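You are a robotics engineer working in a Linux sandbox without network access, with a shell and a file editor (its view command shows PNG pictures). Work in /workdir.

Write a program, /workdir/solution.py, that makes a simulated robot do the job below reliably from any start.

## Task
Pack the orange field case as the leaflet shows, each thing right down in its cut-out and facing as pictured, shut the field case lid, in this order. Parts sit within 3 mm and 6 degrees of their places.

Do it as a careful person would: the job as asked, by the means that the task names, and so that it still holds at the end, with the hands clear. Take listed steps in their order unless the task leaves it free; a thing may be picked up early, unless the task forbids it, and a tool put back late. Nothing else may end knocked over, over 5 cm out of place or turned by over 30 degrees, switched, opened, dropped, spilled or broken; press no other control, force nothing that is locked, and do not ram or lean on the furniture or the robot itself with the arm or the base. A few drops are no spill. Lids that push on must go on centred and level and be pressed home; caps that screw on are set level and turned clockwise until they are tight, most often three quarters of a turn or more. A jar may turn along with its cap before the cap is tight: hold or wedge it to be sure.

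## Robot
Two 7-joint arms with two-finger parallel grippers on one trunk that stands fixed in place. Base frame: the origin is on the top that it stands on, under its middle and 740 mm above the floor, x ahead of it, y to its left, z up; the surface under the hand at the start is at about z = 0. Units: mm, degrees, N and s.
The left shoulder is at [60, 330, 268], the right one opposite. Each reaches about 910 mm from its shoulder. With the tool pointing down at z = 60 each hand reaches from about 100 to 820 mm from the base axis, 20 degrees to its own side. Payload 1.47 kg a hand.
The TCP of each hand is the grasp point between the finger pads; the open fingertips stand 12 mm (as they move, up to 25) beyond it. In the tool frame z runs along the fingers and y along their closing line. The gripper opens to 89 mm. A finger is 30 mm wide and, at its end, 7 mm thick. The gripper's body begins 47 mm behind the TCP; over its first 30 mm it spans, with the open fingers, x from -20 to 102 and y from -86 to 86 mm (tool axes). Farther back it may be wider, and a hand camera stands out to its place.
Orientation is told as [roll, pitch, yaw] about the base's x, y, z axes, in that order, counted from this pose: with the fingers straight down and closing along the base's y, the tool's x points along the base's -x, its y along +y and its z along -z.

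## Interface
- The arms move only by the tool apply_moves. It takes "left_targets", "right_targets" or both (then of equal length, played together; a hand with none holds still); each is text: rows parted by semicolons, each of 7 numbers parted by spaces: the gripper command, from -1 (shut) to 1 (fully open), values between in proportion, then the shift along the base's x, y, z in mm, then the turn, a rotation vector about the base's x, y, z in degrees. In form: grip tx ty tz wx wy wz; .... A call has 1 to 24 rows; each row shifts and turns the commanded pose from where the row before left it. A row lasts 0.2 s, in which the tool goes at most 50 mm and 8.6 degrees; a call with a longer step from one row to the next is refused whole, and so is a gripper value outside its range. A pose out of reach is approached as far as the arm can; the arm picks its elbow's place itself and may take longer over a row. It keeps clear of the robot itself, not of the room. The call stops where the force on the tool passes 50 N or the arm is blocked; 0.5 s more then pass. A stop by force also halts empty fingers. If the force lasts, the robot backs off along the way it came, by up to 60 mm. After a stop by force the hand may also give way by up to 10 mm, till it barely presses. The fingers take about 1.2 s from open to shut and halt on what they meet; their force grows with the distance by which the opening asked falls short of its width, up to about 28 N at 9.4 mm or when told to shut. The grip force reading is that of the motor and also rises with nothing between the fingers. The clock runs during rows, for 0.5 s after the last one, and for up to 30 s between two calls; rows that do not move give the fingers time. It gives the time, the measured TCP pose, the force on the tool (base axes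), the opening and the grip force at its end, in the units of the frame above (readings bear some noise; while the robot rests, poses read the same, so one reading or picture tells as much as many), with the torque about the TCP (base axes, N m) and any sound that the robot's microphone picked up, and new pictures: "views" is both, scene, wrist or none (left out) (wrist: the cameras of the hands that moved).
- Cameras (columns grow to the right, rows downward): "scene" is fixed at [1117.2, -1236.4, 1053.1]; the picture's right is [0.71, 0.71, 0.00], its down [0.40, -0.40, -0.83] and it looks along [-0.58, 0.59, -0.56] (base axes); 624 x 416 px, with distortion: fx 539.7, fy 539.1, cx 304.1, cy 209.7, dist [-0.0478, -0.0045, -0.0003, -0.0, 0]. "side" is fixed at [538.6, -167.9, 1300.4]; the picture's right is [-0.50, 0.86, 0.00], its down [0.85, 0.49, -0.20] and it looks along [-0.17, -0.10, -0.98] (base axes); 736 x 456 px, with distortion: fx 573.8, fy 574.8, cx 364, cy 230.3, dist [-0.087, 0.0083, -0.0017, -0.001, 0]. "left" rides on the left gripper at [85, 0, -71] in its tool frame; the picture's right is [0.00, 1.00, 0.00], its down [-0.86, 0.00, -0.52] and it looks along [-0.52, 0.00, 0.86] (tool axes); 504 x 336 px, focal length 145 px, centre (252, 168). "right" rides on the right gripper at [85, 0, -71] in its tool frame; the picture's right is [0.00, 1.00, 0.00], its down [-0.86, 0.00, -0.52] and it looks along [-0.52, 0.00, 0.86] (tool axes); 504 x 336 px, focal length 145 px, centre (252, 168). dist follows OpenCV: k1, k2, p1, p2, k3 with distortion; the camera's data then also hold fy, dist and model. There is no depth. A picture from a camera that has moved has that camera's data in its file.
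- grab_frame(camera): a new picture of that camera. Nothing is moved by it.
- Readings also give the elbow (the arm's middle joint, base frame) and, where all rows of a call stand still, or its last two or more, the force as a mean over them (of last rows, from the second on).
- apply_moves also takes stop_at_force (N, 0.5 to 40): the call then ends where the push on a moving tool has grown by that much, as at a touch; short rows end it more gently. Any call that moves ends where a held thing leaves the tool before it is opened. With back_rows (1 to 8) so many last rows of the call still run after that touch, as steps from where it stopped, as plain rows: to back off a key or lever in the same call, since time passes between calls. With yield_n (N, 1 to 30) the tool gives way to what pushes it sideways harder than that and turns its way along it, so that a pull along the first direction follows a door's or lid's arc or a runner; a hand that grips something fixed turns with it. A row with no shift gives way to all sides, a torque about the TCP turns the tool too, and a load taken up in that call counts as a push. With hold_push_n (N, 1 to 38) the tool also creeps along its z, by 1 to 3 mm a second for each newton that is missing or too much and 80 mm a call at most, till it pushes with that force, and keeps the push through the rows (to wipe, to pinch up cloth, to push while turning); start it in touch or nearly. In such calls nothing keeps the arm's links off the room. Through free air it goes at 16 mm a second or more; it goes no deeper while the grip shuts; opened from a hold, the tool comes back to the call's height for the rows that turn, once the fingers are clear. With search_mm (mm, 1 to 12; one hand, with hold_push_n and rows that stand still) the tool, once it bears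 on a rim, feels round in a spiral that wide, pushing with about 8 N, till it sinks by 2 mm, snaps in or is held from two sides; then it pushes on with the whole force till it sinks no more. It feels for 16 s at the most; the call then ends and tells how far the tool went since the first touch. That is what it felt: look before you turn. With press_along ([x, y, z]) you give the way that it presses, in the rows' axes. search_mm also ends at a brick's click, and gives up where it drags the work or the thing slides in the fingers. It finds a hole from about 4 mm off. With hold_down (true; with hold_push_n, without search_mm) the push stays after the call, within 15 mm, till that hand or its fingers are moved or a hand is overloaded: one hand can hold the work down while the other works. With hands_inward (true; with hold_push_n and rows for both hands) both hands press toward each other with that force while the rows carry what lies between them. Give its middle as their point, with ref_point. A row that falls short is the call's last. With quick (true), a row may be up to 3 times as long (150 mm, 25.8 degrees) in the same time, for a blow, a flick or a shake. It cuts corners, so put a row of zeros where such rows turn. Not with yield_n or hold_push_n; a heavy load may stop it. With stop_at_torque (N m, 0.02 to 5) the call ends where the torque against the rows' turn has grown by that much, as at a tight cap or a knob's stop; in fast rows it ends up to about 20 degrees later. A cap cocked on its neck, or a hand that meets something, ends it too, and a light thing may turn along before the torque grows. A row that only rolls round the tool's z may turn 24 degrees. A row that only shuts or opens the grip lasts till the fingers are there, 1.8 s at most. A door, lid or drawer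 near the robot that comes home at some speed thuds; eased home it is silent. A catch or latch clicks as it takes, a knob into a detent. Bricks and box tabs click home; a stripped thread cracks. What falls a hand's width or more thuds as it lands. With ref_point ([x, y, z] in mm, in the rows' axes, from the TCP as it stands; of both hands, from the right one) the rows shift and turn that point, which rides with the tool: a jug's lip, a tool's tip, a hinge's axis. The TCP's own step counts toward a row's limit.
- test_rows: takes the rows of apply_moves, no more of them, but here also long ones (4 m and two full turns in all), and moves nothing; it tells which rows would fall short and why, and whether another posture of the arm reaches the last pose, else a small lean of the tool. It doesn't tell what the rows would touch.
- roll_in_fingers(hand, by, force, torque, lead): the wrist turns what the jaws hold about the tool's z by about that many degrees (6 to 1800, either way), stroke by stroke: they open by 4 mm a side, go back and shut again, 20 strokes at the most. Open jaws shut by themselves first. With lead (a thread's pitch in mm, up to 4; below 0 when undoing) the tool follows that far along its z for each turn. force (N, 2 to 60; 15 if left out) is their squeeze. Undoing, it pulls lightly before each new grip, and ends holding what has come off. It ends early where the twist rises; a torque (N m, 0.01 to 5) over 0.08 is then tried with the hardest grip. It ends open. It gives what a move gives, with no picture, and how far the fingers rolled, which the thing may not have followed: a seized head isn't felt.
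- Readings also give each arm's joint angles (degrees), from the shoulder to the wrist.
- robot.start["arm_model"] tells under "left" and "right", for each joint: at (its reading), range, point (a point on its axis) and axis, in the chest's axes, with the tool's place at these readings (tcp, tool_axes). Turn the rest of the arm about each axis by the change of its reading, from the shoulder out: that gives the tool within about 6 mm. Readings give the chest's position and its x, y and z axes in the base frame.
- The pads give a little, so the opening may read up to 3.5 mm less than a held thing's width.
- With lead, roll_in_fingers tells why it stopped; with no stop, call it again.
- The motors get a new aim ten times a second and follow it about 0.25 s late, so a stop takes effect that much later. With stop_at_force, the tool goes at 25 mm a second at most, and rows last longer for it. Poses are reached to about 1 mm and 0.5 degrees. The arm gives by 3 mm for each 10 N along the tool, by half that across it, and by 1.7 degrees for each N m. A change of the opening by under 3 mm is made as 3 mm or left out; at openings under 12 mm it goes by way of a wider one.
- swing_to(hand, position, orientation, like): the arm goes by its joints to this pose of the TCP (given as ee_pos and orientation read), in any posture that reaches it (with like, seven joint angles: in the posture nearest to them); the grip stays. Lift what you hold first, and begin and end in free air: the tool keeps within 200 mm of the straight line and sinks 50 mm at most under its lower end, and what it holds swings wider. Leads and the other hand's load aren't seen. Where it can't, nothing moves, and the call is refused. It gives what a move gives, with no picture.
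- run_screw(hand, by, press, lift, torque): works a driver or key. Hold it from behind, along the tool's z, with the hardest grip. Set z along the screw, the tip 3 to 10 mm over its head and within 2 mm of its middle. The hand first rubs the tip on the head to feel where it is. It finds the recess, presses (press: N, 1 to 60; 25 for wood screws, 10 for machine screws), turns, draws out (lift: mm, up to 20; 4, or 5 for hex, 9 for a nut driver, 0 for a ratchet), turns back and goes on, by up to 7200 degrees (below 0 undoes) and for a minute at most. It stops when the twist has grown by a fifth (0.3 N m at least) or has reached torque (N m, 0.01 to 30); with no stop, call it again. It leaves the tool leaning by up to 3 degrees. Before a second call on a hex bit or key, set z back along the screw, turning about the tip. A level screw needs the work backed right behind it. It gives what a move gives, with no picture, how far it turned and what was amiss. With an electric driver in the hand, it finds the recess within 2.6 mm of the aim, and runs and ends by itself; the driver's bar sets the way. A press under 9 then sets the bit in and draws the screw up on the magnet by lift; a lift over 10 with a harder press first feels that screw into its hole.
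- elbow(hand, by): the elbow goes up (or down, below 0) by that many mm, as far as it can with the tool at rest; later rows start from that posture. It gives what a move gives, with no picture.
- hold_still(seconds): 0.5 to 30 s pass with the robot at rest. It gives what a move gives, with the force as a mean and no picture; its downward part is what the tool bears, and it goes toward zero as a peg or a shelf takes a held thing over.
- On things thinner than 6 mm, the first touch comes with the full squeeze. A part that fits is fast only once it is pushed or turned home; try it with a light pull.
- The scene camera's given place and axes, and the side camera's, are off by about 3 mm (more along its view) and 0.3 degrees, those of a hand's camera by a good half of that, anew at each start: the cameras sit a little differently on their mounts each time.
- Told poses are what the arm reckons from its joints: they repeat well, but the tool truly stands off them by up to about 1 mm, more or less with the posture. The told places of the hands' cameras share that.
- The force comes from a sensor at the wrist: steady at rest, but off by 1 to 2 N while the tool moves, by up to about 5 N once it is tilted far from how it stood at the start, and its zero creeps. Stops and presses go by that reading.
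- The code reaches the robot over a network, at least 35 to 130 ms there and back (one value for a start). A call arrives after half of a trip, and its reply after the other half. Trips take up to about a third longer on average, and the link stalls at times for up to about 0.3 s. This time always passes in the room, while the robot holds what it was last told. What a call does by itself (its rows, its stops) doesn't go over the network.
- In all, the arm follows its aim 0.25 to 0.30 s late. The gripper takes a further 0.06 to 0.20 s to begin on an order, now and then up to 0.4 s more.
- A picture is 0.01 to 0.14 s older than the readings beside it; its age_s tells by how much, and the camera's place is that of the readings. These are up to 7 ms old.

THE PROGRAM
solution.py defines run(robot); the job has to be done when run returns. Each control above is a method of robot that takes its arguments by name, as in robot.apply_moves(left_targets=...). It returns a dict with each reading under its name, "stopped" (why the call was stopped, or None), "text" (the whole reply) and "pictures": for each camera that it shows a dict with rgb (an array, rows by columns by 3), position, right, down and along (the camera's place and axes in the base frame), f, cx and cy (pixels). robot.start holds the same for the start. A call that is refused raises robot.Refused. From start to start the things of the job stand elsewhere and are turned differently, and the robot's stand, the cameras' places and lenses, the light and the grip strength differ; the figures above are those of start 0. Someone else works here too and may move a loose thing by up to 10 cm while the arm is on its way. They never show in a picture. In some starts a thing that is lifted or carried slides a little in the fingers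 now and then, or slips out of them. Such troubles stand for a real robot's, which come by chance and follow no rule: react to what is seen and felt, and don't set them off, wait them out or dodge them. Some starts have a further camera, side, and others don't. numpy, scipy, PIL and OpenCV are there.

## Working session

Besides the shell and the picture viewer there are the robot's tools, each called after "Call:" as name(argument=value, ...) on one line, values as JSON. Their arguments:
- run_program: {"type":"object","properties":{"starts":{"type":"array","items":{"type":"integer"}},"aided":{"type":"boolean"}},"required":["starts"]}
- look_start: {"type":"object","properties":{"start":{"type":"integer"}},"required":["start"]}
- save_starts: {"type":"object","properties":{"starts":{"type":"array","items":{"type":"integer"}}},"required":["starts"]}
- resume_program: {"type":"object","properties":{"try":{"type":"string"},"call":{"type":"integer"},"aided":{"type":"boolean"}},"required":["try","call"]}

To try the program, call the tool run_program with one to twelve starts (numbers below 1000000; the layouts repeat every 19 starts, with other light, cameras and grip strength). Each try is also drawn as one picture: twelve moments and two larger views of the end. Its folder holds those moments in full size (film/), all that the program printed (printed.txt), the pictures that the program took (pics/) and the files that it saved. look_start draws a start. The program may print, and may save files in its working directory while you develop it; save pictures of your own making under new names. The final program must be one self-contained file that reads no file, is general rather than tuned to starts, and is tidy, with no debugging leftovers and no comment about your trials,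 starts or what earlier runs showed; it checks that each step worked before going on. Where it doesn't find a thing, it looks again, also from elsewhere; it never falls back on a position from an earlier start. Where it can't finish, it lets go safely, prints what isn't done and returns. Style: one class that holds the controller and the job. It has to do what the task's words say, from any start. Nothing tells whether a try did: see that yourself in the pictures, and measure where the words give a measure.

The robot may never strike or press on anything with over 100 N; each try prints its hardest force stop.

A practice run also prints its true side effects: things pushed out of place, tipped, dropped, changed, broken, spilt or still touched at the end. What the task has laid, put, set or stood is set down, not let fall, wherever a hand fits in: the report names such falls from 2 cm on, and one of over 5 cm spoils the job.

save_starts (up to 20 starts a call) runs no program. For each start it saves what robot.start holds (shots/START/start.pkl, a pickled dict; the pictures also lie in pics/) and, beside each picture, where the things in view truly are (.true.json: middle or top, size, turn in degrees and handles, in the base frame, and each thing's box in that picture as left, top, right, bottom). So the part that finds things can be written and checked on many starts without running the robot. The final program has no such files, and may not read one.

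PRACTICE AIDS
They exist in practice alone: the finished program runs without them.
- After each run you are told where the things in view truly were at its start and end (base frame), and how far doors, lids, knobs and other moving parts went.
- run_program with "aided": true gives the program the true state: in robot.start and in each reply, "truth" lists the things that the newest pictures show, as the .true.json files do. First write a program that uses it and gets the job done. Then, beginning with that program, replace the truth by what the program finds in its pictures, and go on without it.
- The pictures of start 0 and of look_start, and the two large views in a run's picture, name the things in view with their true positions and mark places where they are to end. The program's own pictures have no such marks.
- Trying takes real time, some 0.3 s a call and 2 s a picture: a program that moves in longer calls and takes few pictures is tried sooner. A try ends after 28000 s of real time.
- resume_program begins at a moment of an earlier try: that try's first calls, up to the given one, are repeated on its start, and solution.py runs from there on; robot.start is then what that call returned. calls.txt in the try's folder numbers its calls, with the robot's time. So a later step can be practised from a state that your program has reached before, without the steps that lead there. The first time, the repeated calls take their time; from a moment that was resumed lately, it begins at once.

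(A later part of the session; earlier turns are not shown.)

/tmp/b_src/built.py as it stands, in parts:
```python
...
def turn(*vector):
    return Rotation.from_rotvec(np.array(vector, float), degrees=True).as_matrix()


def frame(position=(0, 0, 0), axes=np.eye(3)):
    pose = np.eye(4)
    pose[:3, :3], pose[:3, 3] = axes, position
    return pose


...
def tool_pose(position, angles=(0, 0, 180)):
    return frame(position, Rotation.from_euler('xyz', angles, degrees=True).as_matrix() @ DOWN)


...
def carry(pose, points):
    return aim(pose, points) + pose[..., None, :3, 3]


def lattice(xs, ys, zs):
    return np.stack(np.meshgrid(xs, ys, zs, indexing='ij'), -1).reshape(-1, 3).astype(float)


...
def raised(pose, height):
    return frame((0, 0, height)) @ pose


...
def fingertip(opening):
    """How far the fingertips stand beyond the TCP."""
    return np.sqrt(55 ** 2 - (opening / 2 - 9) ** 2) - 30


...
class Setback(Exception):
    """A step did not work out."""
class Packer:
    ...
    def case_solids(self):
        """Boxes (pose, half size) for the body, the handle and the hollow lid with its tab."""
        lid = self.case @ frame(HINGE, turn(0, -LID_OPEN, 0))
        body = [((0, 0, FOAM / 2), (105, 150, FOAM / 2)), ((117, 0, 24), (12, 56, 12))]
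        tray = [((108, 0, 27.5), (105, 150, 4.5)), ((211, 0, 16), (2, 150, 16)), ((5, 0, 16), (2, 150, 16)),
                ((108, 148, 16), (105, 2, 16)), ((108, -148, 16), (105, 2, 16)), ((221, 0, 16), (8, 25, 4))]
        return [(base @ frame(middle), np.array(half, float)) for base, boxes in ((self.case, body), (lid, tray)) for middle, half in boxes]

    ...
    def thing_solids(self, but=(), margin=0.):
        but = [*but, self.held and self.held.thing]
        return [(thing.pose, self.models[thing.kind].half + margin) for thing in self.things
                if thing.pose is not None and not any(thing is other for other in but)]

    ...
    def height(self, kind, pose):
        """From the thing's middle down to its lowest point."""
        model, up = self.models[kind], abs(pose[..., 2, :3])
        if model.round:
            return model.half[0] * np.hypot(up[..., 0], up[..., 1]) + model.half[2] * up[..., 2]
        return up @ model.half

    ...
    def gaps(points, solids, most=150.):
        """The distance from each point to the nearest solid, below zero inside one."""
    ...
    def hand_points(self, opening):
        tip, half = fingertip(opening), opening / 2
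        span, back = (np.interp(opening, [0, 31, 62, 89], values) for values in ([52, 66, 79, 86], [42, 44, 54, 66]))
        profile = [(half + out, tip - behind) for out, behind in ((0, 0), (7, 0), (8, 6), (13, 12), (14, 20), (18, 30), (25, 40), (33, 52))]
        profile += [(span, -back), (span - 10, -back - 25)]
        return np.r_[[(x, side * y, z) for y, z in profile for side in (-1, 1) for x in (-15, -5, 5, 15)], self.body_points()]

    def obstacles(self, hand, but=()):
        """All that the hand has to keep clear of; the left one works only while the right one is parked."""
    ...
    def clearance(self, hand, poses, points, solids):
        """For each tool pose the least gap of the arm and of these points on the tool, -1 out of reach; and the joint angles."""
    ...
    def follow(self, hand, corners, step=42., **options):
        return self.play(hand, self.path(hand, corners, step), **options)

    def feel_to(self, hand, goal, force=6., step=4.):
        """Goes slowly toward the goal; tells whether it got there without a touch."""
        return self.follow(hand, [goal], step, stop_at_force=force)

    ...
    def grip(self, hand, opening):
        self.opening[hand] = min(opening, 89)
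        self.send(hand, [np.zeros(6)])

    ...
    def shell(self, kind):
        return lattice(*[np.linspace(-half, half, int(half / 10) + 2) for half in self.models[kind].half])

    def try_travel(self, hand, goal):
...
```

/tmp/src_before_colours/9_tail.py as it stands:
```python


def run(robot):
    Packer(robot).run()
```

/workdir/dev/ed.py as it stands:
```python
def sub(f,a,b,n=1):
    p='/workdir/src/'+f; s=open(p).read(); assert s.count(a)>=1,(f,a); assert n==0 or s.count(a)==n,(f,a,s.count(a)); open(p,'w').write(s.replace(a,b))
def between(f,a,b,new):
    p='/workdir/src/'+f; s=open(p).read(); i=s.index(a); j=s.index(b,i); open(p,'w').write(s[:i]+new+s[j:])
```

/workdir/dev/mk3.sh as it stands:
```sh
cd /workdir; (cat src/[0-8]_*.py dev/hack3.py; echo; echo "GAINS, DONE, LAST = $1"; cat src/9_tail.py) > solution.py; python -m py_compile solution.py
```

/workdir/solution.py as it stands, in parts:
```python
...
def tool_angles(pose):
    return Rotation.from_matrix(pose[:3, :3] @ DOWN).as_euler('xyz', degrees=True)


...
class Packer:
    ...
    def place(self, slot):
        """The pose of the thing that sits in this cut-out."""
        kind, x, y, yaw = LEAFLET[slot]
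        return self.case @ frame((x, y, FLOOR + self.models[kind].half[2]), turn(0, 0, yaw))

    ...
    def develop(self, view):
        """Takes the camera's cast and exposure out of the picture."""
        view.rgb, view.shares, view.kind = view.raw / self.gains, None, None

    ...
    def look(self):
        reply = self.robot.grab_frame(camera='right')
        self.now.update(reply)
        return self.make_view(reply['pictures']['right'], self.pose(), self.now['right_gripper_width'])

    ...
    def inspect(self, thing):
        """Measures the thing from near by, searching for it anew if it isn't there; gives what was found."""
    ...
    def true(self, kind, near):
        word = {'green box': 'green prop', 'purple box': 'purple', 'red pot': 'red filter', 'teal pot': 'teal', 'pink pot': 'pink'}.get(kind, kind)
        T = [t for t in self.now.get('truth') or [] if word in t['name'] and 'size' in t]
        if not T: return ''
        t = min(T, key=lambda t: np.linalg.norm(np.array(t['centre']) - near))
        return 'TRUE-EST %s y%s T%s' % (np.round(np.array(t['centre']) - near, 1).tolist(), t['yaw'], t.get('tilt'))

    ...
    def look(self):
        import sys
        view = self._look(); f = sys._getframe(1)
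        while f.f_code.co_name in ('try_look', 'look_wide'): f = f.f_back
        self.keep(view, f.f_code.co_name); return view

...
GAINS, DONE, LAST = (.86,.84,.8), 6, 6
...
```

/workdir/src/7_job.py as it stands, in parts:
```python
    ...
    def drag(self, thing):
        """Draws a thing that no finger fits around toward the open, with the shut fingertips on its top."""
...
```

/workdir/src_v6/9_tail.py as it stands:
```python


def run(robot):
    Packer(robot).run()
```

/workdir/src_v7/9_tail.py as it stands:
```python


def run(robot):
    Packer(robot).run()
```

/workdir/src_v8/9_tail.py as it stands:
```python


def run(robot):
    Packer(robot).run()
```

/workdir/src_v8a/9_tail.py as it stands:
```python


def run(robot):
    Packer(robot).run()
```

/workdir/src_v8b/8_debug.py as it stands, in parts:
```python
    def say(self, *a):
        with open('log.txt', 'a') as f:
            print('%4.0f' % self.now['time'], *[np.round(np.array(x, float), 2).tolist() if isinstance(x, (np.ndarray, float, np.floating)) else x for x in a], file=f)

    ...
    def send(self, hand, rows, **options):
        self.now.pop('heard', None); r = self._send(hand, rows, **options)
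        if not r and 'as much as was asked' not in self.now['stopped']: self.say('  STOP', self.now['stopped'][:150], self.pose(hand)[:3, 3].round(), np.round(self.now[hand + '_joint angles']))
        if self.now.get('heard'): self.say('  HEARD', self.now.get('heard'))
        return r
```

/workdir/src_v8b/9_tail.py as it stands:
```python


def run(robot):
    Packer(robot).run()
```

```bash
cd /workdir; sed -n '51,62p' runs/032_start2008/log.txt | cut -c1-420; ls runs/032_start2008/pics | sed -n '1,200p' | tr '\n' ' ' | cut -c1-1500
```

```text
 887 DRAG green box [311.12, -89.32, 27.5] TRUE-EST [-0.1, -0.7, 0.5] y14.0 T0
 907    touch [-0.09, 0.07, -18.21, -0.09, 0.3, -0.16] [1.6, -0.1, 1.0] [0.8, -1.1, 1.7] [0.08, 0.16, -0.07] [38.0, 13.0, -5.0, 127.0, 16.0, 62.0, 22.0] time: 907.3
left_ee_pos: [299.9, 419.7, 419.7]
left_orientation: [0.3, 0.1, 180.0]
left_ft_force: [0.2, 0.0, 0.2]
left_moment: [0.02, 0.03, 0.0]
left_gripper_width: 88.8
left_finger_force: 0.0
left_joint angles: [20.0, -44.0, -21.3, 117.8, -14.8, 103.6, 0.7]
l
 912 DRAGGED [280.81, -71.82, 27.5] [0.0, -24.7, 179.8]
 923 DRAG green box [310.81, -89.34, 27.5] TRUE-EST [0.2, -0.7, 0.5] y14.0 T0
445_right.json 445_right.png 448_right.json 448_right.png 450_right.json 450_right.png 454_right.json 454_right.png 459_right.json 459_right.png 462_right.json 462_right.png 464_right.json 464_right.png 466_right.json 466_right.png 468_right.json 468_right.png 470_right.json 470_right.png 472_right.json 472_right.png 474_right.json 474_right.png 477_right.json 477_right.png 479_right.json 479_right.png 482_right.json 482_right.png 486_right.json 486_right.png 489_right.json 489_right.png 493_right.json 493_right.png 498_right.json 498_right.png 505_right.json 505_right.png 530_right.json 530_right.png 533_right.json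 533_right.png 537_right.json 537_right.png 540_right.json 540_right.png 544_right.json 544_right.png 567_right.json 567_right.png 570_right.json 570_right.png 573_right.json 573_right.png 576_right.json 576_right.png 579_right.json 579_right.png 606_right.json 606_right.png 609_right.json 609_right.png 623_right.json 623_right.png 626_right.json 626_right.png 638_right.json 638_right.png 641_right.json 641_right.png 652_right.json 652_right.png 656_right.json 656_right.png 667_right.json 667_right.png 670_right.json 670_right.png 679_right.json 679_right.png 683_right.json 683_right.png 686_right.json 686_right.png 691_right.json 691_right.png 695_right.json 695_right.png 698_right.json 698_right.png 704_right.json 704_right.png 709_right.json 709_right.png 712_right.json 712_right.png 718_right.json 718_right.png 722_right.json 722_right.png 725_right.json 725_ri
```

View /workdir/runs/032_start2008/film.png

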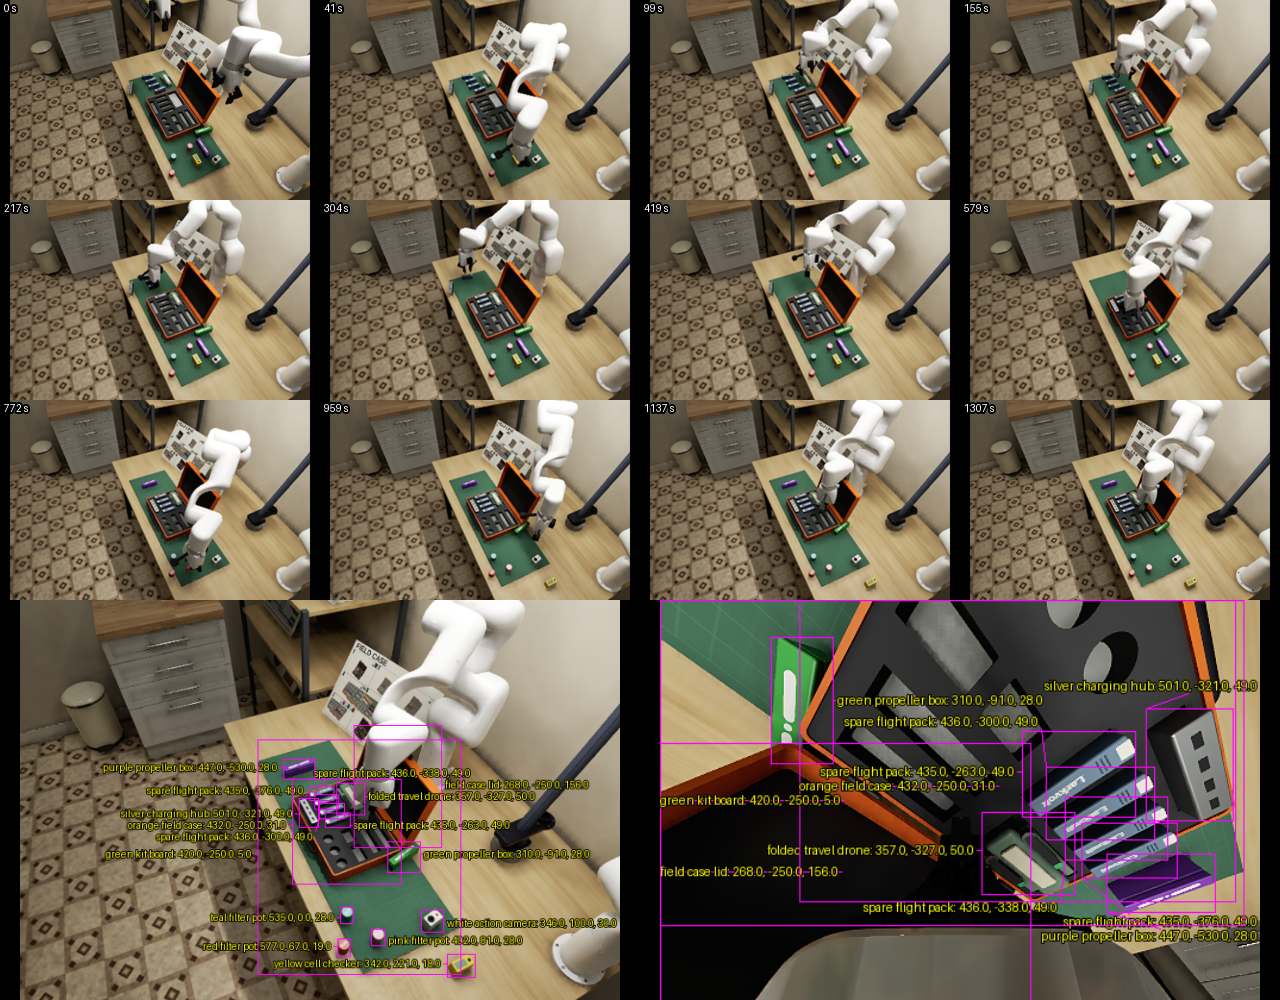

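```bash
cd /workdir; grep -n "def gaps" -A22 src/2_models.py; grep -n "def case_solids" -A16 src/2_models.py; grep -n "def room_solids" -A10 src/2_models.py; grep -n "def ground" -A8 src/2_models.py; cat dev/ed.py
```

```text
120:    def case_solids(self):
121-        """Boxes (pose, half size) for the body, the handle and the hollow lid with its tab."""
122-        lid = self.case @ frame(HINGE, turn(0, -LID_OPEN, 0))
123-        body = [((0, 0, FOAM / 2), (105, 150, FOAM / 2)), ((117, 0, 24), (12, 56, 12))]
124-        tray = [((108, 0, 27.5), (105, 150, 4.5)), ((211, 0, 16), (2, 150, 16)), ((5, 0, 16), (2, 150, 16)),
125-                ((108, 148, 16), (105, 2, 16)), ((108, -148, 16), (105, 2, 16)), ((221, 0, 16), (8, 25, 4))]
126-        return [(base @ frame(middle), np.array(half, float)) for base, boxes in ((self.case, body), (lid, tray)) for middle, half in boxes]
127-
128-    def room_solids(self):
129-        """The robot's bases and pole, the wall behind them, and the space in which the leaflet leans."""
130-        bases = [(frame((60, y, 130)), np.array((62., 62, 130))) for y in (-330, 330)]
131-        return bases + [(frame((30, 0, 300)), np.array((45., 45, 300))), (self.board @ frame((-670, 0, 400)), np.array((100., 900, 400))),
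132-                        (self.board @ frame((-330, -385, 90), turn(0, -29, 0)), np.array((83., 245, 170)))]
133-
134-    def thing_solids(self, but=(), margin=0.):
135-        but = [*but, self.held and self.held.thing]
136-        return [(thing.pose, self.models[thing.kind].half + margin) for thing in self.things
128:    def room_solids(self):
129-        """The robot's bases and pole, the wall behind them, and the space in which the leaflet leans."""
130-        bases = [(frame((60, y, 130)), np.array((62., 62, 130))) for y in (-330, 330)]
131-        return bases + [(frame((30, 0, 300)), np.array((45., 45, 300))), (self.board @ frame((-670, 0, 400)), np.array((100., 900, 400))),
132-                        (self.board @ frame((-330, -385, 90), turn(0, -29, 0)), np.array((83., 245, 170)))]
133-
134-    def thing_solids(self, but=(), margin=0.):
135-        but = [*but, self.held and self.held.thing]
136-        return [(thing.pose, self.models[thing.kind].half + margin) for thing in self.things
137-                if thing.pose is not None and not any(thing is other for other in but)]
138-
def sub(f,a,b,n=1):
    p='/workdir/src/'+f; s=open(p).read(); assert s.count(a)>=1,(f,a); assert n==0 or s.count(a)==n,(f,a,s.count(a)); open(p,'w').write(s.replace(a,b))
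def between(f,a,b,new):
    p='/workdir/src/'+f; s=open(p).read(); i=s.index(a); j=s.index(b,i); open(p,'w').write(s[:i]+new+s[j:])
```

```bash
cd /workdir; grep -n "def gaps" -B1 -A16 src/*.py | head -40; grep -n "def ground" -A6 src/*.py; grep -n "def height" -A6 src/2_models.py
```

```text
src/3_see.py-455-    @staticmethod
src/3_see.py:456:    def gaps(points, solids, most=150.):
src/3_see.py-457-        """The distance from each point to the nearest solid, below zero inside one."""
src/3_see.py-458-        gap = np.full(points.shape[:-1], most)
src/3_see.py-459-        for pose, half in solids:
src/3_see.py-460-            near = (abs(points - pose[:3, 3]) < abs(pose[:3, :3]) @ half + most).all(-1)
src/3_see.py-461-            beyond = abs((points[near] - pose[:3, 3]) @ pose[:3, :3]) - half
src/3_see.py-462-            gap[near] = np.minimum(gap[near], np.linalg.norm(np.maximum(beyond, 0), axis=-1) + np.minimum(beyond.max(-1), 0))
src/3_see.py-463-        return gap
src/3_see.py-464-
src/3_see.py:263:    def ground(self, points, solids=()):
src/3_see.py-264-        """The height of what lies under each point: table, board, foam or one of the solids."""
src/3_see.py-265-        tops = (self.case, (105, 150)), (self.board, (140, 390))
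src/3_see.py-266-        ground = np.select([(abs((points - pose[:3, 3]) @ pose[:3, :2]) < half).all(-1) for pose, half in tops], [FOAM, BOARD])
src/3_see.py-267-        for pose, half in solids:
src/3_see.py-268-            over = self.gaps(points * (1, 1, 0) + (0, 0, pose[2, 3]), [(pose, half)], 15.) < 12
src/3_see.py-269-            ground = np.maximum(ground, over * (pose[2, 3] + abs(pose[2, :3]) @ half))
```

```bash
cd /workdir/dev; cat > e4.py <<'EOF'
from ed import *
between('7_job.py','    def drag(self, thing):','    def free_hands', '''    def drag(self, thing):
        """Draws a thing that no finger fits around toward the open, with the shut fingertips on its top."""
        half, pose, near = self.models[thing.kind].half, thing.pose, self.case_solids() + self.thing_solids([thing])
        way = max((frame(turn(0, 0, yaw) @ (35, 0, 0)) for yaw in range(0, 360, 15)),
                  key=lambda way: self.gaps(carry(way @ pose, self.shell(thing.kind)), near).min())
        top, along = raised(pose, self.height(thing.kind, pose))[:3, 3], pose[:3, half.argmax()] * (1, 1, 0) * half.max()
        tools = [tool_pose(top + share * along, angles) for share in (0, -.3, .3, -.6, .6)
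                 for angles in lattice([0, -20, 20], [0, -20, 20], range(45, 316, 45))]
        tools = np.array([tool @ frame((*np.sign(tool[2, :2].round(2)) * (15, 7), -fingertip(0))) for tool in tools])
        room = np.min([self.clearance('right', poses, self.hand_points(0), self.obstacles('right', [thing]))[0]
                       for poses in (tools, way @ tools)], 0)
        self.grip('right', 0)
        for tool in tools[room > 3][np.argsort(-np.minimum(room[room > 3], 9), kind='stable')][:12]:
            if self.try_travel('right', raised(tool, 25)):
                if self.feel_to('right', raised(tool, -8), 3.):
                    raise Setback('the fingers did not find the top of the %s' % thing.kind)
                self.send('right', [np.zeros(6)] * 6 + [np.r_[way[:3, 3], 0, 0, 0] / 14] * 14, hold_push_n=6, press_along=[0, 0, -1])
                self.log_drag(thing, way)
                self.follow('right', [raised(self.pose(), 45)], 15)
                thing.pose = way @ pose
                return
        raise Setback('the %s cannot be grasped' % thing.kind)

''')
EOF
python e4.py; cat ../src/8_debug.py | head -50; cat final.py
```

```text
    def say(self, *a):
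        with open('log.txt', 'a') as f:
            print('%4.0f' % self.now['time'], *[np.round(np.array(x, float), 2).tolist() if isinstance(x, (np.ndarray, float, np.floating)) else x for x in a], file=f)

    def true(self, kind, near):
        word = {'green box': 'green prop', 'purple box': 'purple', 'red pot': 'red filter', 'teal pot': 'teal', 'pink pot': 'pink'}.get(kind, kind)
        T = [t for t in self.now.get('truth') or [] if word in t['name'] and 'size' in t]
        if not T: return ''
        t = min(T, key=lambda t: np.linalg.norm(np.array(t['centre']) - near))
        return 'TRUE-EST %s y%s T%s' % (np.round(np.array(t['centre']) - near, 1).tolist(), t['yaw'], t.get('tilt'))

    def keep(self, view, tag):
        import pickle
        self.n = getattr(self, 'n', 0) + 1
        d = {k: v for k, v in vars(view).items() if k not in ('shares', 'evidence', 'free')}; d['rgb'] = d.pop('raw').astype(np.uint8); d['kind'] = None
        pickle.dump(dict(view=d, tag=tag, time=self.now['time'], case=self.case, board=self.board, mount=self.mount, gains=self.gains, truth=self.now.get('truth'), things=[dict(vars(t)) for t in self.things],
                         held=self.held and {k: (v.kind if k == 'thing' else v) for k, v in vars(self.held).items()}, now={k: v for k, v in self.now.items() if k not in ('pictures', 'text')}), open('v%03d.pkl' % self.n, 'wb'))

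    def log_hold(self, tag, view, pose, share):
        self.say(' ', tag, difference(pose, self.held.pose)[[0, 2, 4]], 'at', np.r_[pose[[0, 2], 3], np.degrees(np.arcsin(pose[0, 2]))], share, 'w', self.now['right_gripper_width'], self.true(self.held.thing.kind, (view.tool @ pose)[:3, 3]), 'v', self.n)

    def log_there(self, thing, pose, share, area):
        self.say('  there', (pose - thing.pose)[:3, 3], share, round(area), self.true(thing.kind, thing.pose[:3, 3]), 'v', self.n)

    def log_case(self, share, before):
        self.say('  case', difference(self.case, before)[[0, 1, 5]], share)

    def log_aim(self, goal, height):
        self.say('  aim' if height > 0 else '  low', difference(self.pose() @ self.held.pose, goal), *(() if height > 0 else ('J', np.round(self.now['right_joint angles']).astype(int).tolist())))

    def log_seat(self, kind, pose, place, share, marks, agree):
        self.say('  seat', kind, difference(pose, place)[[0, 1, 5]], share, marks, agree, 'v', self.n)

    def log_step(self, step):
        self.say('STEP', step.thing.kind, step.hand, 'w', step.width, step.spare, 'from', (step.start - self.board)[:3, 3].round(), step.start[2, :3], tool_angles(step.tool).round(), 'to',
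                 step.slot if step.slot is not None else ((step.goal - self.board)[:3, 3].round().tolist(), step.goal[2, :3].round().tolist()), tool_angles(step.goal @ step.grasp).round(), np.array(self.dbg_m, float), 'v', self.n)

    def log_lid(self, angle, force, give):
        self.say('  lid', angle, force, give if not isinstance(give, np.ndarray) else give[:3])

    _swing = swing

    def swing(self, hand, goal):
        j = np.array(self.now[hand + '_joint angles']); self._swing(hand, goal)
        d = np.array(self.now[hand + '_joint angles']) - j
        P = self.forward(hand, j + np.linspace(0, 1, 9)[:, None] * d)[0][:, :3, 3]
        if self.held or abs(d[2]) > 20: self.say('  swing', 'held' if self.held else '', d.round(), abs(P - np.linspace(P[0], P[-1], 9)).max(0).round())

    _look, _measure, _send, _search, _free_hands = look, measure, send, search, free_hands
import re,glob,ast,collections
s=''.join(open(f).read() for f in sorted(glob.glob('/workdir/src/[0-79]_*.py')))
s=s.replace(", dbg=(share, area, max(scores) - max(rivals), pose is flat, max(scores), fit)","")
s=''.join(l for l in s.splitlines(True) if not re.match(r'\s*self\.(log_|dbg)',l))
assert 'dbg' not in s and 'log_' not in s and 'truth' not in s
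open('/workdir/solution.py','w').write(s)
t=ast.parse(s)
used=collections.Counter([n.id for n in ast.walk(t) if isinstance(n,ast.Name) and isinstance(n.ctx,ast.Load)]+[n.attr for n in ast.walk(t) if isinstance(n,ast.Attribute) and isinstance(n.ctx,ast.Load)])
for n in ast.walk(t):
    if isinstance(n,ast.FunctionDef):
        if not used[n.name]: print('unused def',n.name)
        loads={m.id for m in ast.walk(n) if isinstance(m,ast.Name) and isinstance(m.ctx,ast.Load)}
        for m in ast.walk(n):
            if isinstance(m,ast.Name) and isinstance(m.ctx,ast.Store) and m.id not in loads and m.id!='_': print('unused local',n.name,m.id)
            if isinstance(m,ast.arg) and m.arg not in loads and m.arg!='self': print('unused arg',n.name,m.arg)
    if isinstance(n,ast.Attribute) and isinstance(n.ctx,ast.Store) and not used[n.attr]: print('unused attr',n.attr)
    if isinstance(n,ast.Call) and getattr(n.func,'id','')=='Record':
        for k in n.keywords:
            if not used[k.arg]: print('unused field',k.arg)
for n in t.body:
    if isinstance(n,ast.Assign):
        for m in ast.walk(n.targets[0]):
            if isinstance(m,ast.Name) and not used[m.id]: print('unused const',m.id)
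print(len(s.splitlines()),'lines; longest',max(map(len,s.splitlines())), 'over 140:',sum(len(l)>140 for l in s.splitlines()))
```

```bash
cd /workdir; cat >> src/8_debug.py <<'EOF'

    def log_drag(self, thing, way):
        self.say('  dragged', way[:3, 3], self.pose()[:3, 3], np.array(self.now['right_ft_force']), self.now['stopped'], self.now['text'][-500:].replace('\n', ' | '))
EOF
tail -30 src/8_debug.py | cut -c1-200; sh dev/mk3.sh "(.86,.84,.8), 6, 6"
```

```text
    def free_hands(self):
        import sys
        self.say('SETBACK', sys.exc_info()[1], 'v', self.n, (self.pose() - self.board)[:3, 3], self.now['right_gripper_width'], self.now['right_ft_force'])
        self._free_hands()

    def look(self):
        import sys
        view = self._look(); f = sys._getframe(1)
        while f.f_code.co_name in ('try_look', 'look_wide'): f = f.f_back
        self.keep(view, f.f_code.co_name); return view

    def measure(self, thing, views):
        r = self._measure(thing, views); self.dbg_m = self.dbg
        if not (r.there and r.certain and r.sharp) and hasattr(self, 'n'): self.say('  measure', thing.kind, [bool(x) for x in (r.there, r.certain, r.sharp)], np.array(self.dbg, float), 'v', self.n)
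        return r

    def search(self, kind, views, around, radius, stacked=False):
        r = self._search(kind, views, around, radius, stacked)
        if hasattr(self, 'n') and (r is None or any(t.slot is not None for t in self.things) or radius < 600): self.say('  search', kind, None if r is None else (r - self.board)[:3, 3].round(), 'v', s
        return r

    def send(self, hand, rows, **options):
        self.now.pop('heard', None); r = self._send(hand, rows, **options)
        if not r and 'as much as was asked' not in self.now['stopped']: self.say('  STOP', self.now['stopped'][:150], self.pose(hand)[:3, 3].round(), np.round(self.now[hand + '_joint angles']))
        if self.now.get('heard'): self.say('  HEARD', self.now.get('heard'))
        return r

    def log_drag(self, thing, way):
        self.say('  dragged', way[:3, 3], self.pose()[:3, 3], np.array(self.now['right_ft_force']), self.now['stopped'], self.now['text'][-500:].replace('\n', ' | '))
```

Call:
resume_program(try="032_start2008", call=555, aided=true)

```text
start 2008: the program ran to its end; ended at 1413 s after 280 calls; force stops 0; side effects: none; picture: runs/033_start2008/film.png
truly, at the start (base frame, mm): folded travel drone middle [325.0, -525.0, 28.0], turned 90.0 degrees; spare flight pack middle [434.0, -604.0, 27.0], turned -106.0 degrees; spare flight pack middle [425.0, -553.0, 27.0], turned 90.0 degrees; spare flight pack middle [425.0, -501.0, 27.0], turned 90.0 degrees; spare flight pack middle [403.0, -451.0, 27.0], turned 95.0 degrees; green propeller box middle [312.0, -70.0, 28.0], turned -5.0 degrees; purple propeller box middle [370.0, 15.0, 28.0], turned 90.0 degrees; white action camera middle [346.0, 100.0, 30.0], turned -170.0 degrees; yellow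 cell checker middle [435.0, 60.0, 27.0], turned 90.0 degrees; red filter pot middle [577.0, 67.0, 19.0], turned 15.0 degrees; teal filter pot middle [535.0, 0.0, 28.0], turned -155.0 degrees; pink filter pot middle [432.0, -16.0, 28.0], turned -117.0 degrees; silver charging hub middle [573.0, -543.0, 25.0], turned -116.0 degrees; field case lid middle [268.0, -250.0, 156.0], turned to 102.0 degrees (shut 0.0, open 102.0); orange field case middle [432.0, -250.0, 31.0], turned 90.0 degrees; green kit board middle [420.0, -250.0, 5.0], turned 90.0 degrees
truly, at the end (base frame, mm): folded travel drone middle [357.0, -326.0, 50.0], turned 90.0 degrees; spare flight pack middle [435.0, -263.0, 49.0], turned 90.0 degrees; spare flight pack middle [436.0, -300.0, 49.0], turned 90.0 degrees; spare flight pack middle [436.0, -338.0, 49.0], turned 90.0 degrees; spare flight pack middle [435.0, -376.0, 49.0], turned 90.0 degrees; green propeller box middle [340.0, -175.0, 50.0], turned -89.0 degrees; purple propeller box middle [447.0, -531.0, 28.0], turned 0.0 degrees; white action camera middle [346.0, 100.0, 30.0], turned -170.0 degrees; yellow cell checker middle [342.0, 222.0, 18.0], turned 180.0 degrees; red filter pot middle [577.0, 67.0, 19.0], turned 15.0 degrees; teal filter pot middle [535.0, 0.0, 28.0], turned -155.0 degrees; pink filter pot middle [493.0, 81.0, 28.0], turned 176.0 degrees; silver charging hub middle [501.0, -321.0, 49.0], turned -90.0 degrees; field case lid middle [268.0, -250.0, 156.0], turned to 102.0 degrees (shut 0.0, open 102.0); orange field case middle [432.0, -250.0, 31.0], turned 90.0 degrees; green kit board middle [420.0, -250.0, 5.0], turned 90.0 degrees
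truly, parts that move: field case lid turns from 0 (shut) to 102 (open) degrees: 102 at the start, 102 to 102 on the way, 102 at the end
Stopped, as test over. The lid is not latched. Not packed: purple box, camera, checker, red pot, teal pot, pink pot.
```

```bash
cd /workdir; cut -c1-700 runs/033_start2008/log.txt | grep -v "^left_\|^right_\|^l$" | head -120
```

```text
 889   search green box [-109.0, 160.0, 29.0] v 14
 889   search purple box [26.0, -280.0, 28.0] v 14
 889   search checker [-80.0, 471.0, 19.0] v 14
 889   search red pot [156.0, 317.0, 22.0] v 14
 889   search teal pot [114.0, 250.0, 31.0] v 14
 889   search pink pot [72.0, 331.0, 29.0] v 14
 889   search camera [-76.0, 350.0, 30.0] v 14
 912 DRAG green box [310.07, -90.48, 28.61] TRUE-EST [0.9, 0.5, -0.6] y14.0 T0
 935    touch [0.23, -0.5, -5.38, 0.1, -0.28, -0.0] [1.7, -0.3, 0.9] [1.2, -0.7, 1.8] [0.0, 0.15, 0.03] [44.0, 6.0, -15.0, 139.0, 37.0, 51.0, -92.0] time: 935.3
 940   dragged [-9.06, 33.81, 0.0] [333.6, -43.2, 61.8] [1.8, -0.5, 1.2] None  103.6, 0.7] | left_elbow: [-92.1, 405.0, 513.1] | right_ee_pos: [333.6, -43.2, 61.8] | right_orientation: [-20.3, 19.9, -90.1] | right_ft_force: [1.8, -0.5, 1.2] | right_moment: [0.0, 0.17, 0.04] | right_gripper_width: 0.0 | right_finger_force: 22.6 | right_joint angles: [46.0, 9.3, -11.6, 137.7, 41.1, 48.0, -91.0] | right_elbow: [136.0, -267.0, 548.8] | right joints allow a turn about the tool's z of: [270.0, -80.0] | chest position: [-0.0, 0.0, 267.9] | chest axes: [[1.0, 0.0, 0.0], [0.0, 1.0, 0.0], [0.0, 0.0, 1.0]]
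 941 DRAGGED [301.01, -56.67, 28.61] [-20.1, 20.0, -90.1]
 955 DRAG green box [311.23, -89.11, 27.5] TRUE-EST [-0.2, -0.9, 0.5] y14.0 T0
 976    touch [-0.4, 0.33, -6.9, -0.0, -0.1, -0.0] [1.4, -0.9, 0.5] [1.5, -1.1, 1.6] [0.07, 0.17, 0.03] [29.0, 3.0, 0.0, 143.0, 38.0, 48.0, 4.0] time: 975.6
 980   dragged [0.0, 35.0, 0.0] [336.7, -48.1, 61.0] [1.6, -0.7, 0.7] None , 103.6, 0.6] | left_elbow: [-92.1, 405.0, 513.1] | right_ee_pos: [336.7, -48.1, 61.0] | right_orientation: [-20.0, -20.1, 180.0] | right_ft_force: [1.6, -0.7, 0.7] | right_moment: [0.05, 0.18, 0.03] | right_gripper_width: 0.0 | right_finger_force: 17.7 | right_joint angles: [30.8, 8.2, 3.1, 139.5, 40.4, 44.9, 5.3] | right_elbow: [138.9, -280.0, 550.8] | right joints allow a turn about the tool's z of: [170.0, -180.0] | chest position: [-0.0, 0.0, 267.9] | chest axes: [[1.0, 0.0, 0.0], [0.0, 1.0, 0.0], [0.0, 0.0, 1.0]]
 982 DRAGGED [311.23, -54.11, 27.5] [-20.0, -20.0, 179.9]
 990 DRAG green box [311.32, -89.46, 27.5] TRUE-EST [-0.3, -0.5, 0.5] y14.0 T0
1013    touch [-0.41, -0.86, -6.9, 0.19, -0.3, -0.17] [1.9, -0.4, 0.9] [1.3, -0.7, 2.0] [-0.01, 0.16, 0.04] [23.0, 4.0, 6.0, 142.0, 37.0, 48.0, 4.0] time: 1012.8
1017   dragged [0.0, 35.0, 0.0] [335.9, -47.6, 64.9] [1.2, -0.8, 0.4] None  103.6, 0.6] | left_elbow: [-92.1, 405.0, 513.1] | right_ee_pos: [335.9, -47.6, 64.9] | right_orientation: [-19.8, -20.2, -179.9] | right_ft_force: [1.2, -0.8, 0.4] | right_moment: [0.09, 0.15, 0.01] | right_gripper_width: 0.0 | right_finger_force: 23.0 | right_joint angles: [25.2, 7.7, 8.8, 139.4, 38.7, 45.3, 6.7] | right_elbow: [139.1, -284.1, 551.0] | right joints allow a turn about the tool's z of: [170.0, -180.0] | chest position: [-0.0, 0.0, 267.9] | chest axes: [[1.0, 0.0, 0.0], [0.0, 1.0, 0.0], [0.0, 0.0, 1.0]]
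1019 DRAGGED [311.32, -54.46, 27.5] [-19.8, -19.9, 180.0]
1031   measure green box [True, False, True] [0.89, 1754.96, 0.19, 1.0, 0.19, 0.92] v 22
1043 DRAG green box [310.9, -88.77, 27.5] TRUE-EST [0.1, -0.2, 0.5] y13.0 T0
1059    touch [-0.47, 0.38, -6.9, 0.38, -0.0, 0.16] [1.6, -0.1, 0.8] [1.4, -1.0, 2.2] [0.03, 0.17, 0.04] [27.0, 3.0, 2.0, 143.0, 37.0, 48.0, 4.0] time: 1059.1
1064   dragged [0.0, 35.0, 0.0] [336.6, -48.6, 62.8] [1.7, -0.8, 0.7] None , 103.6, 0.6] | left_elbow: [-92.1, 405.0, 513.1] | right_ee_pos: [336.6, -48.6, 62.8] | right_orientation: [-19.7, -20.0, 179.9] | right_ft_force: [1.7, -0.8, 0.7] | right_moment: [0.07, 0.19, 0.04] | right_gripper_width: 0.0 | right_finger_force: 20.0 | right_joint angles: [29.3, 7.9, 4.6, 139.5, 39.5, 45.0, 6.1] | right_elbow: [138.0, -281.0, 550.9] | right joints allow a turn about the tool's z of: [170.0, -180.0] | chest position: [-0.0, 0.0, 267.9] | chest axes: [[1.0, 0.0, 0.0], [0.0, 1.0, 0.0], [0.0, 0.0, 1.0]]
1065 DRAGGED [310.9, -53.77, 27.5] [-19.7, -19.9, 179.8]
1074 DRAG green box [310.99, -88.14, 27.5] TRUE-EST [0.0, -0.9, 0.5] y12.0 T0
1093    touch [0.96, -0.18, -7.0, 0.19, -0.1, 0.13] [1.3, -0.3, 1.0] [1.2, -0.4, 2.0] [-0.01, 0.17, 0.06] [22.0, 3.0, 8.0, 143.0, 37.0, 48.0, 4.0] time: 1093.4
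1098   dragged [0.0, 35.0, 0.0] [335.5, -47.6, 62.6] [1.9, -0.3, 0.9] None 7, 103.6, 0.6] | left_elbow: [-92.1, 405.0, 513.1] | right_ee_pos: [335.5, -47.6, 62.6] | right_orientation: [-19.8, -20.1, 179.8] | right_ft_force: [1.9, -0.3, 0.9] | right_moment: [0.0, 0.2, 0.08] | right_gripper_width: 0.0 | right_finger_force: 18.1 | right_joint angles: [23.9, 8.0, 10.3, 139.7, 38.9, 44.4, 6.7] | right_elbow: [140.1, -284.1, 551.0] | right joints allow a turn about the tool's z of: [170.0, -180.0] | chest position: [-0.0, 0.0, 267.9] | chest axes: [[1.0, 0.0, 0.0], [0.0, 1.0, 0.0], [0.0, 0.0, 1.0]]
1099 DRAGGED [310.99, -53.14, 27.5] [-19.8, -20.0, 179.7]
1111 DRAG green box [310.86, -86.79, 27.5] TRUE-EST [-0.9, -0.2, 0.5] y11.0 T0
1131    touch [-0.42, -0.04, -7.0, 0.19, -0.1, 0.33] [0.8, -1.1, 0.5] [1.1, -1.6, 2.0] [0.13, 0.16, 0.02] [25.0, 4.0, 4.0, 143.0, 37.0, 48.0, 4.0] time: 1131.0
1136   dragged [0.0, 35.0, 0.0] [336.4, -47.1, 64.2] [1.3, -0.6, 0.9] None , 103.6, 0.6] | left_elbow: [-92.1, 405.0, 513.1] | right_ee_pos: [336.4, -47.1, 64.2] | right_orientation: [-19.8, -20.1, 179.7] | right_ft_force: [1.3, -0.6, 0.9] | right_moment: [0.07, 0.13, 0.04] | right_gripper_width: 0.0 | right_finger_force: 20.2 | right_joint angles: [27.6, 7.8, 6.5, 139.5, 39.4, 45.0, 6.6] | right_elbow: [138.2, -281.9, 551.2] | right joints allow a turn about the tool's z of: [170.0, -180.0] | chest position: [-0.0, 0.0, 267.9] | chest axes: [[1.0, 0.0, 0.0], [0.0, 1.0, 0.0], [0.0, 0.0, 1.0]]
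1137 DRAGGED [310.86, -51.79, 27.5] [-19.8, -20.0, 179.6]
1148 DRAG green box [310.65, -85.76, 27.5] TRUE-EST [-0.6, -0.2, 0.5] y9.0 T0
1168    touch [-0.38, 0.08, -7.1, -0.09, -0.4, 0.13] [1.2, -0.8, 0.7] [1.0, -0.9, 1.7] [0.06, 0.18, 0.05] [24.0, 4.0, 6.0, 142.0, 38.0, 48.0, 4.0] time: 1167.5
1172   dragged [0.0, 35.0, 0.0] [336.2, -46.8, 64.4] [1.2, -0.7, 0.7] None , 103.6, 0.5] | left_elbow: [-92.1, 405.0, 513.1] | right_ee_pos: [336.2, -46.8, 64.4] | right_orientation: [-20.1, -20.3, 179.9] | right_ft_force: [1.2, -0.7, 0.7] | right_moment: [0.07, 0.13, 0.02] | right_gripper_width: 0.0 | right_finger_force: 21.0 | right_joint angles: [26.0, 7.9, 8.0, 139.4, 39.4, 45.2, 6.4] | right_elbow: [138.9, -283.0, 551.0] | right joints allow a turn about the tool's z of: [170.0, -180.0] | chest position: [-0.0, 0.0, 267.9] | chest axes: [[1.0, 0.0, 0.0], [0.0, 1.0, 0.0], [0.0, 0.0, 1.0]]
1174 DRAGGED [310.65, -50.76, 27.5] [-20.1, -20.3, 179.8]
1186 DRAG green box [310.58, -85.18, 27.5] TRUE-EST [-0.6, -0.8, 0.5] y9.0 T0
1208    touch [-0.1, -0.63, -7.0, 0.09, 0.0, -0.33] [1.3, -0.6, 0.4] [1.0, -0.8, 1.4] [0.07, 0.11, 0.02] [24.0, 4.0, 6.0, 142.0, 37.0, 48.0, 4.0] time: 1208.1
1213   dragged [-9.06, 33.81, 0.0] [327.7, -47.4, 65.0] [1.0, 0.0, 1.6] None , 103.5, 0.5] | left_elbow: [-92.0, 403.8, 512.8] | right_ee_pos: [327.7, -47.4, 65.0] | right_orientation: [-20.1, -20.3, -179.6] | right_ft_force: [1.0, 0.0, 1.6] | right_moment: [0.05, 0.14, 0.04] | right_gripper_width: 0.0 | right_finger_force: 22.0 | right_joint angles: [26.5, 6.7, 8.2, 140.8, 39.9, 44.9, 6.1] | right_elbow: [134.0, -285.1, 552.9] | right joints allow a turn about the tool's z of: [170.0, -180.0] | chest position: [-0.0, 0.0, 267.9] | chest axes: [[1.0, 0.0, 0.0], [0.0, 1.0, 0.0], [0.0, 0.0, 1.0]]
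1214 DRAGGED [301.52, -51.37, 27.5] [-20.1, -20.2, -179.7]
1225   measure green box [True, False, True] [0.96, 3927.91, 0.16, 1.0, 0.16, 0.87] v 33
1235   measure green box [True, False, True] [0.96, 3763.65, 0.16, 1.0, 0.16, 0.82] v 34
1247 STEP green box right w 37.0 8 from [-114.0, 191.0, 20.0] [0.0, -1.0, -0.0] [12.0, -38.0, -171.0] to ([-77.0, 229.0, 61.0], [1.0, 0.0, 0.0]) [6.0, 52.0, 135.0] [0.96, 3619.18, 0.24, 1.0, 0.24, 0.65] v 35
1259   there [-1.69, 0.51, 0.0] 0.95 1414 TRUE-EST [-0.1, -0.9, -0.0] y8.0 T90 v 36
1278   swing held [0.0, 0.0, 0.0, -0.0, 0.0, 0.0, 0.0] [0.0, 0.0, 0.0]
1286    touch [0.38, -0.38, -8.13, 0.11, -0.07, 0.06] [0.8, -0.9, 1.4] [0.7, -0.9, 1.9] [0.25, 0.21, -0.01] [76.0, 27.0, -5.0, 116.0, -40.0, 76.0, 143.0] time: 1286.2
1309 STEP green box right w 22.0 12 from [-76.0, 232.0, 61.0] [1.0, -0.0, -0.0] [-0.0, -52.0, -130.0] to ([71.0, 471.0, 18.0], [0.0, 0.0, 1.0]) [0.0, 38.0, -45.0] [0.96, 1055.35, 0.52, 1.0, 0.49, 0.75] v 38
1325   there [-2.89, -4.1, 0.0] 0.37 0 TRUE-EST [0.9, 0.3, 0.0] y-135.0 T90 v 39
1347   swing held [13.0, -2.0, -17.0, -0.0, 14.0, 2.0, -8.0] [1.0, 1.0, 4.0]
1350   swing held [5.0, -1.0, -11.0, -0.0, 9.0, 2.0, -3.0] [0.0, 0.0, 1.0]
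1355    touch [0.1, -0.24, -7.67, -0.07, -0.07, -0.1] [1.2, -0.6, 0.8] [1.3, -0.5, 1.8] [0.1, 0.12, 0.03] [38.0, 65.0, 3.0, 54.0, 37.0, 70.0, -111.0] time: 1355.1
1369 STEP green box right w 22.0 12 from [70.0, 471.0, 18.0] [-0.0, -0.0, 1.0] [-0.0, 0.0, -44.0] to 6 [0.0, 0.0, -89.0] [0.88, 2422.28, 0.94, 1.0, 0.94, 0.75] v 41
1381   there [0.94, -0.77, 0.0] 0.88 2341 TRUE-EST [0.5, -0.1, 0.5] y-45.0 T0 v 42
1394   grip [-0.91, -0.0, -0.0] at [-0.38, 29.7, -0.3] 0.74 w 22.1 TRUE-EST [-0.1, 0.6, 0.5] y-44.0 T0 v 43
1403   case [0.58, 0.4, 0.06] 1.0
1404   aim [0.82, 0.6, 27.4, 0.1, -0.2, -0.27]
1405   aim [-0.58, 0.39, 26.4, -0.3, -0.0, 0.23]
1406   aim [0.47, -0.4, 22.2, 0.1, -0.1, -0.27]
1410    touch [-0.71, 0.25, -6.1, 0.1, -0.1, -0.13] [0.8, -0.4, 1.0] [0.5, 0.1, 1.8] [0.04, 0.13, 0.0] [33.0, -12.0, -4.0, 158.0, -2.0, 35.0, -60.0] time: 1410.3
1410   low [0.66, -0.3, 0.1, -0.1, 0.1, 0.13] J [33, -12, -4, 158, -2, 35, -60]
1413   seat green box [-0.13, -0.68, 0.51] 1.0 0.54 0.92 v 45
1413 SETBACK test over v 45 [-79.86, 75.53, 124.4] 28.1 [0.9, -0.7, 0.8]
```

```bash
cd /workdir; cat > dev/hack4.py <<'EOF'

    def balance(self, views):
        self.gains = np.float32(GAINS)
        for view in views: self.develop(view)
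        for k in range(DONE): self.things[k].slot, self.things[k].pose = k, self.place(k)

    def pack_all(self):
        for k in (7, 9, 8, 11, 7, 9):
            thing = self.things[k]
            try:
                self.inspect(thing); p = thing.pose.copy()
                self.say('DRAG', thing.kind, p[:3, 3], self.true(thing.kind, p[:3, 3]))
                self.drag(thing); self.look()
                self.say('AFTER', self.true(thing.kind, p[:3, 3]))
            except Setback as s: self.say('FAIL', s)
        raise Setback('test over')

    def log_drag(self, thing, way):
        self.say('  dragged', way[:3, 3], self.pose()[:3, 3], tool_angles(self.pose()), np.array(self.now['right_ft_force']), self.now['stopped'])

EOF
(cat src/[0-8]_*.py dev/hack4.py; echo; echo "GAINS, DONE, LAST = (.86,.84,.8), 6, 6"; cat src/9_tail.py) > solution.py; python -m py_compile solution.py
```

```text
(no output)
```

Call:
resume_program(try="032_start2008", call=555, aided=true)

```text
start 2008: the program ran to its end; ended at 1081 s after 131 calls; force stops 0; side effects: none; picture: runs/034_start2008/film.png
truly, at the start (base frame, mm): folded travel drone middle [325.0, -525.0, 28.0], turned 90.0 degrees; spare flight pack middle [434.0, -604.0, 27.0], turned -106.0 degrees; spare flight pack middle [425.0, -553.0, 27.0], turned 90.0 degrees; spare flight pack middle [425.0, -501.0, 27.0], turned 90.0 degrees; spare flight pack middle [403.0, -451.0, 27.0], turned 95.0 degrees; green propeller box middle [312.0, -70.0, 28.0], turned -5.0 degrees; purple propeller box middle [370.0, 15.0, 28.0], turned 90.0 degrees; white action camera middle [346.0, 100.0, 30.0], turned -170.0 degrees; yellow cell checker middle [435.0, 60.0, 27.0], turned 90.0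 degrees; red filter pot middle [577.0, 67.0, 19.0], turned 15.0 degrees; teal filter pot middle [535.0, 0.0, 28.0], turned -155.0 degrees; pink filter pot middle [432.0, -16.0, 28.0], turned -117.0 degrees; silver charging hub middle [573.0, -543.0, 25.0], turned -116.0 degrees; field case lid middle [268.0, -250.0, 156.0], turned to 102.0 degrees (shut 0.0, open 102.0); orange field case middle [432.0, -250.0, 31.0], turned 90.0 degrees; green kit board middle [420.0, -250.0, 5.0], turned 90.0 degrees
truly, at the end (base frame, mm): folded travel drone middle [357.0, -327.0, 50.0], turned 90.0 degrees; spare flight pack middle [435.0, -263.0, 49.0], turned 90.0 degrees; spare flight pack middle [436.0, -300.0, 49.0], turned 90.0 degrees; spare flight pack middle [436.0, -338.0, 49.0], turned 90.0 degrees; spare flight pack middle [435.0, -376.0, 49.0], turned 90.0 degrees; green propeller box middle [311.0, -90.0, 28.0], turned 14.0 degrees; purple propeller box middle [447.0, -530.0, 28.0], turned 0.0 degrees; white action camera middle [346.0, 100.0, 30.0], turned -169.0 degrees; yellow cell checker middle [377.0, 266.0, 18.0], turned 180.0 degrees; red filter pot middle [577.0, 67.0, 19.0], turned 15.0 degrees; teal filter pot middle [508.0, -18.0, 23.0], turned 122.0 degrees; pink filter pot middle [492.0, 81.0, 28.0], turned 176.0 degrees; silver charging hub middle [501.0, -321.0, 49.0], turned -90.0 degrees; field case lid middle [268.0, -250.0, 156.0], turned to 102.0 degrees (shut 0.0, open 102.0)
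truly, parts that move: field case lid turns from 0 (shut) to 102 (open) degrees: 102 at the start, 102 to 102 on the way, 102 at the end
Stopped, as test over. The lid is not latched. Not packed: green box, purple box, camera, checker, red pot, teal pot, pink pot.
```

```bash
cd /workdir; cut -c1-300 runs/034_start2008/log.txt | grep -v "search"
```

```text
 910 DRAG purple box [446.92, -530.09, 27.5] TRUE-EST [0.1, -0.9, 0.5] y0.0 T0
 923   dragged [-9.06, -33.81, 0.0] [439.9, -565.2, 68.1] [0.0, -0.1, 45.0] [3.3, -1.4, 4.4] None
 925 AFTER TRUE-EST [0.1, 0.1, 0.5] y0.0 T0
 942 DRAG checker [341.7, 221.14, 18.0] TRUE-EST [0.3, 0.9, -0.0] y180.0 T0
 957   dragged [0.0, 35.0, 0.0] [342.9, 256.1, 60.1] [-0.3, 0.0, 134.9] [1.0, -2.5, 6.0] None
 958 AFTER TRUE-EST [2.3, 35.9, -0.0] y180.0 T0
 972 DRAG camera [345.74, 99.43, 29.5] TRUE-EST [0.3, 0.6, 0.5] y-170.0 T0
 986   dragged [-30.31, -17.5, 0.0] [314.7, 85.5, 70.7] [-0.0, -0.5, 90.3] [0.3, 2.0, 5.5] None
 988 AFTER TRUE-EST [0.3, 0.6, 0.5] y-169.0 T0
1003 DRAG teal pot [534.01, -0.31, 28.0] TRUE-EST [1.0, 0.3, -0.0] y-155.0 T0
1019   dragged [-30.31, -17.5, 0.0] [502.7, -16.6, 72.8] [0.0, -0.4, 90.1] [-0.3, -0.1, 4.6] None
1020 AFTER TRUE-EST [-26.0, -17.7, -5.0] y122.0 T90
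1031 DRAG purple box [446.79, -530.32, 27.5] TRUE-EST [0.2, 0.3, 0.5] y0.0 T0
1045   dragged [-9.06, -33.81, 0.0] [438.8, -564.1, 69.0] [-0.2, -0.3, 44.8] [2.7, -1.2, 3.6] None
1046 AFTER TRUE-EST [0.2, 0.3, 0.5] y0.0 T0
1066 DRAG checker [344.19, 256.06, 18.0] TRUE-EST [-0.2, 0.9, -0.0] y180.0 T0
1080   dragged [33.81, 9.06, 0.0] [377.2, 265.7, 60.1] [0.0, -0.2, 135.2] [-0.7, -1.3, 6.8] None
1081 AFTER TRUE-EST [32.8, 9.9, -0.0] y180.0 T0
1081 SETBACK test over v 32 [-41.63, 514.51, 101.2] 0.0 [1.4, -0.7, 0.7]
```

```bash
cd /workdir/dev; cat > e4.py <<'EOF'
from ed import *
sub('7_job.py','turn(0, 0, yaw) @ (35, 0, 0)','turn(0, 0, yaw) @ (50, 0, 0)')
sub('7_job.py','0, 0, 0] / 14] * 14','0, 0, 0] / 18] * 18')
sub('7_job.py','"""Draws a thing that no finger fits around toward the open, with the shut fingertips on its top."""','"""Draws or tips a thing that no finger fits around toward the open, with the shut fingertips on its top."""')
sub('7_job.py','                thing.pose = way @ pose\n','')
EOF
python e4.py; cd ..; sed -i 's/for k in (7, 9, 8, 11, 7, 9):/for k in (7, 8, 6, 6, 6):/' dev/hack4.py; (cat src/[0-8]_*.py dev/hack4.py; echo; echo "GAINS, DONE, LAST = (.86,.84,.8), 6, 6"; cat src/9_tail.py) > solution.py; python -m py_compile solution.py
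```

```text
(no output)
```

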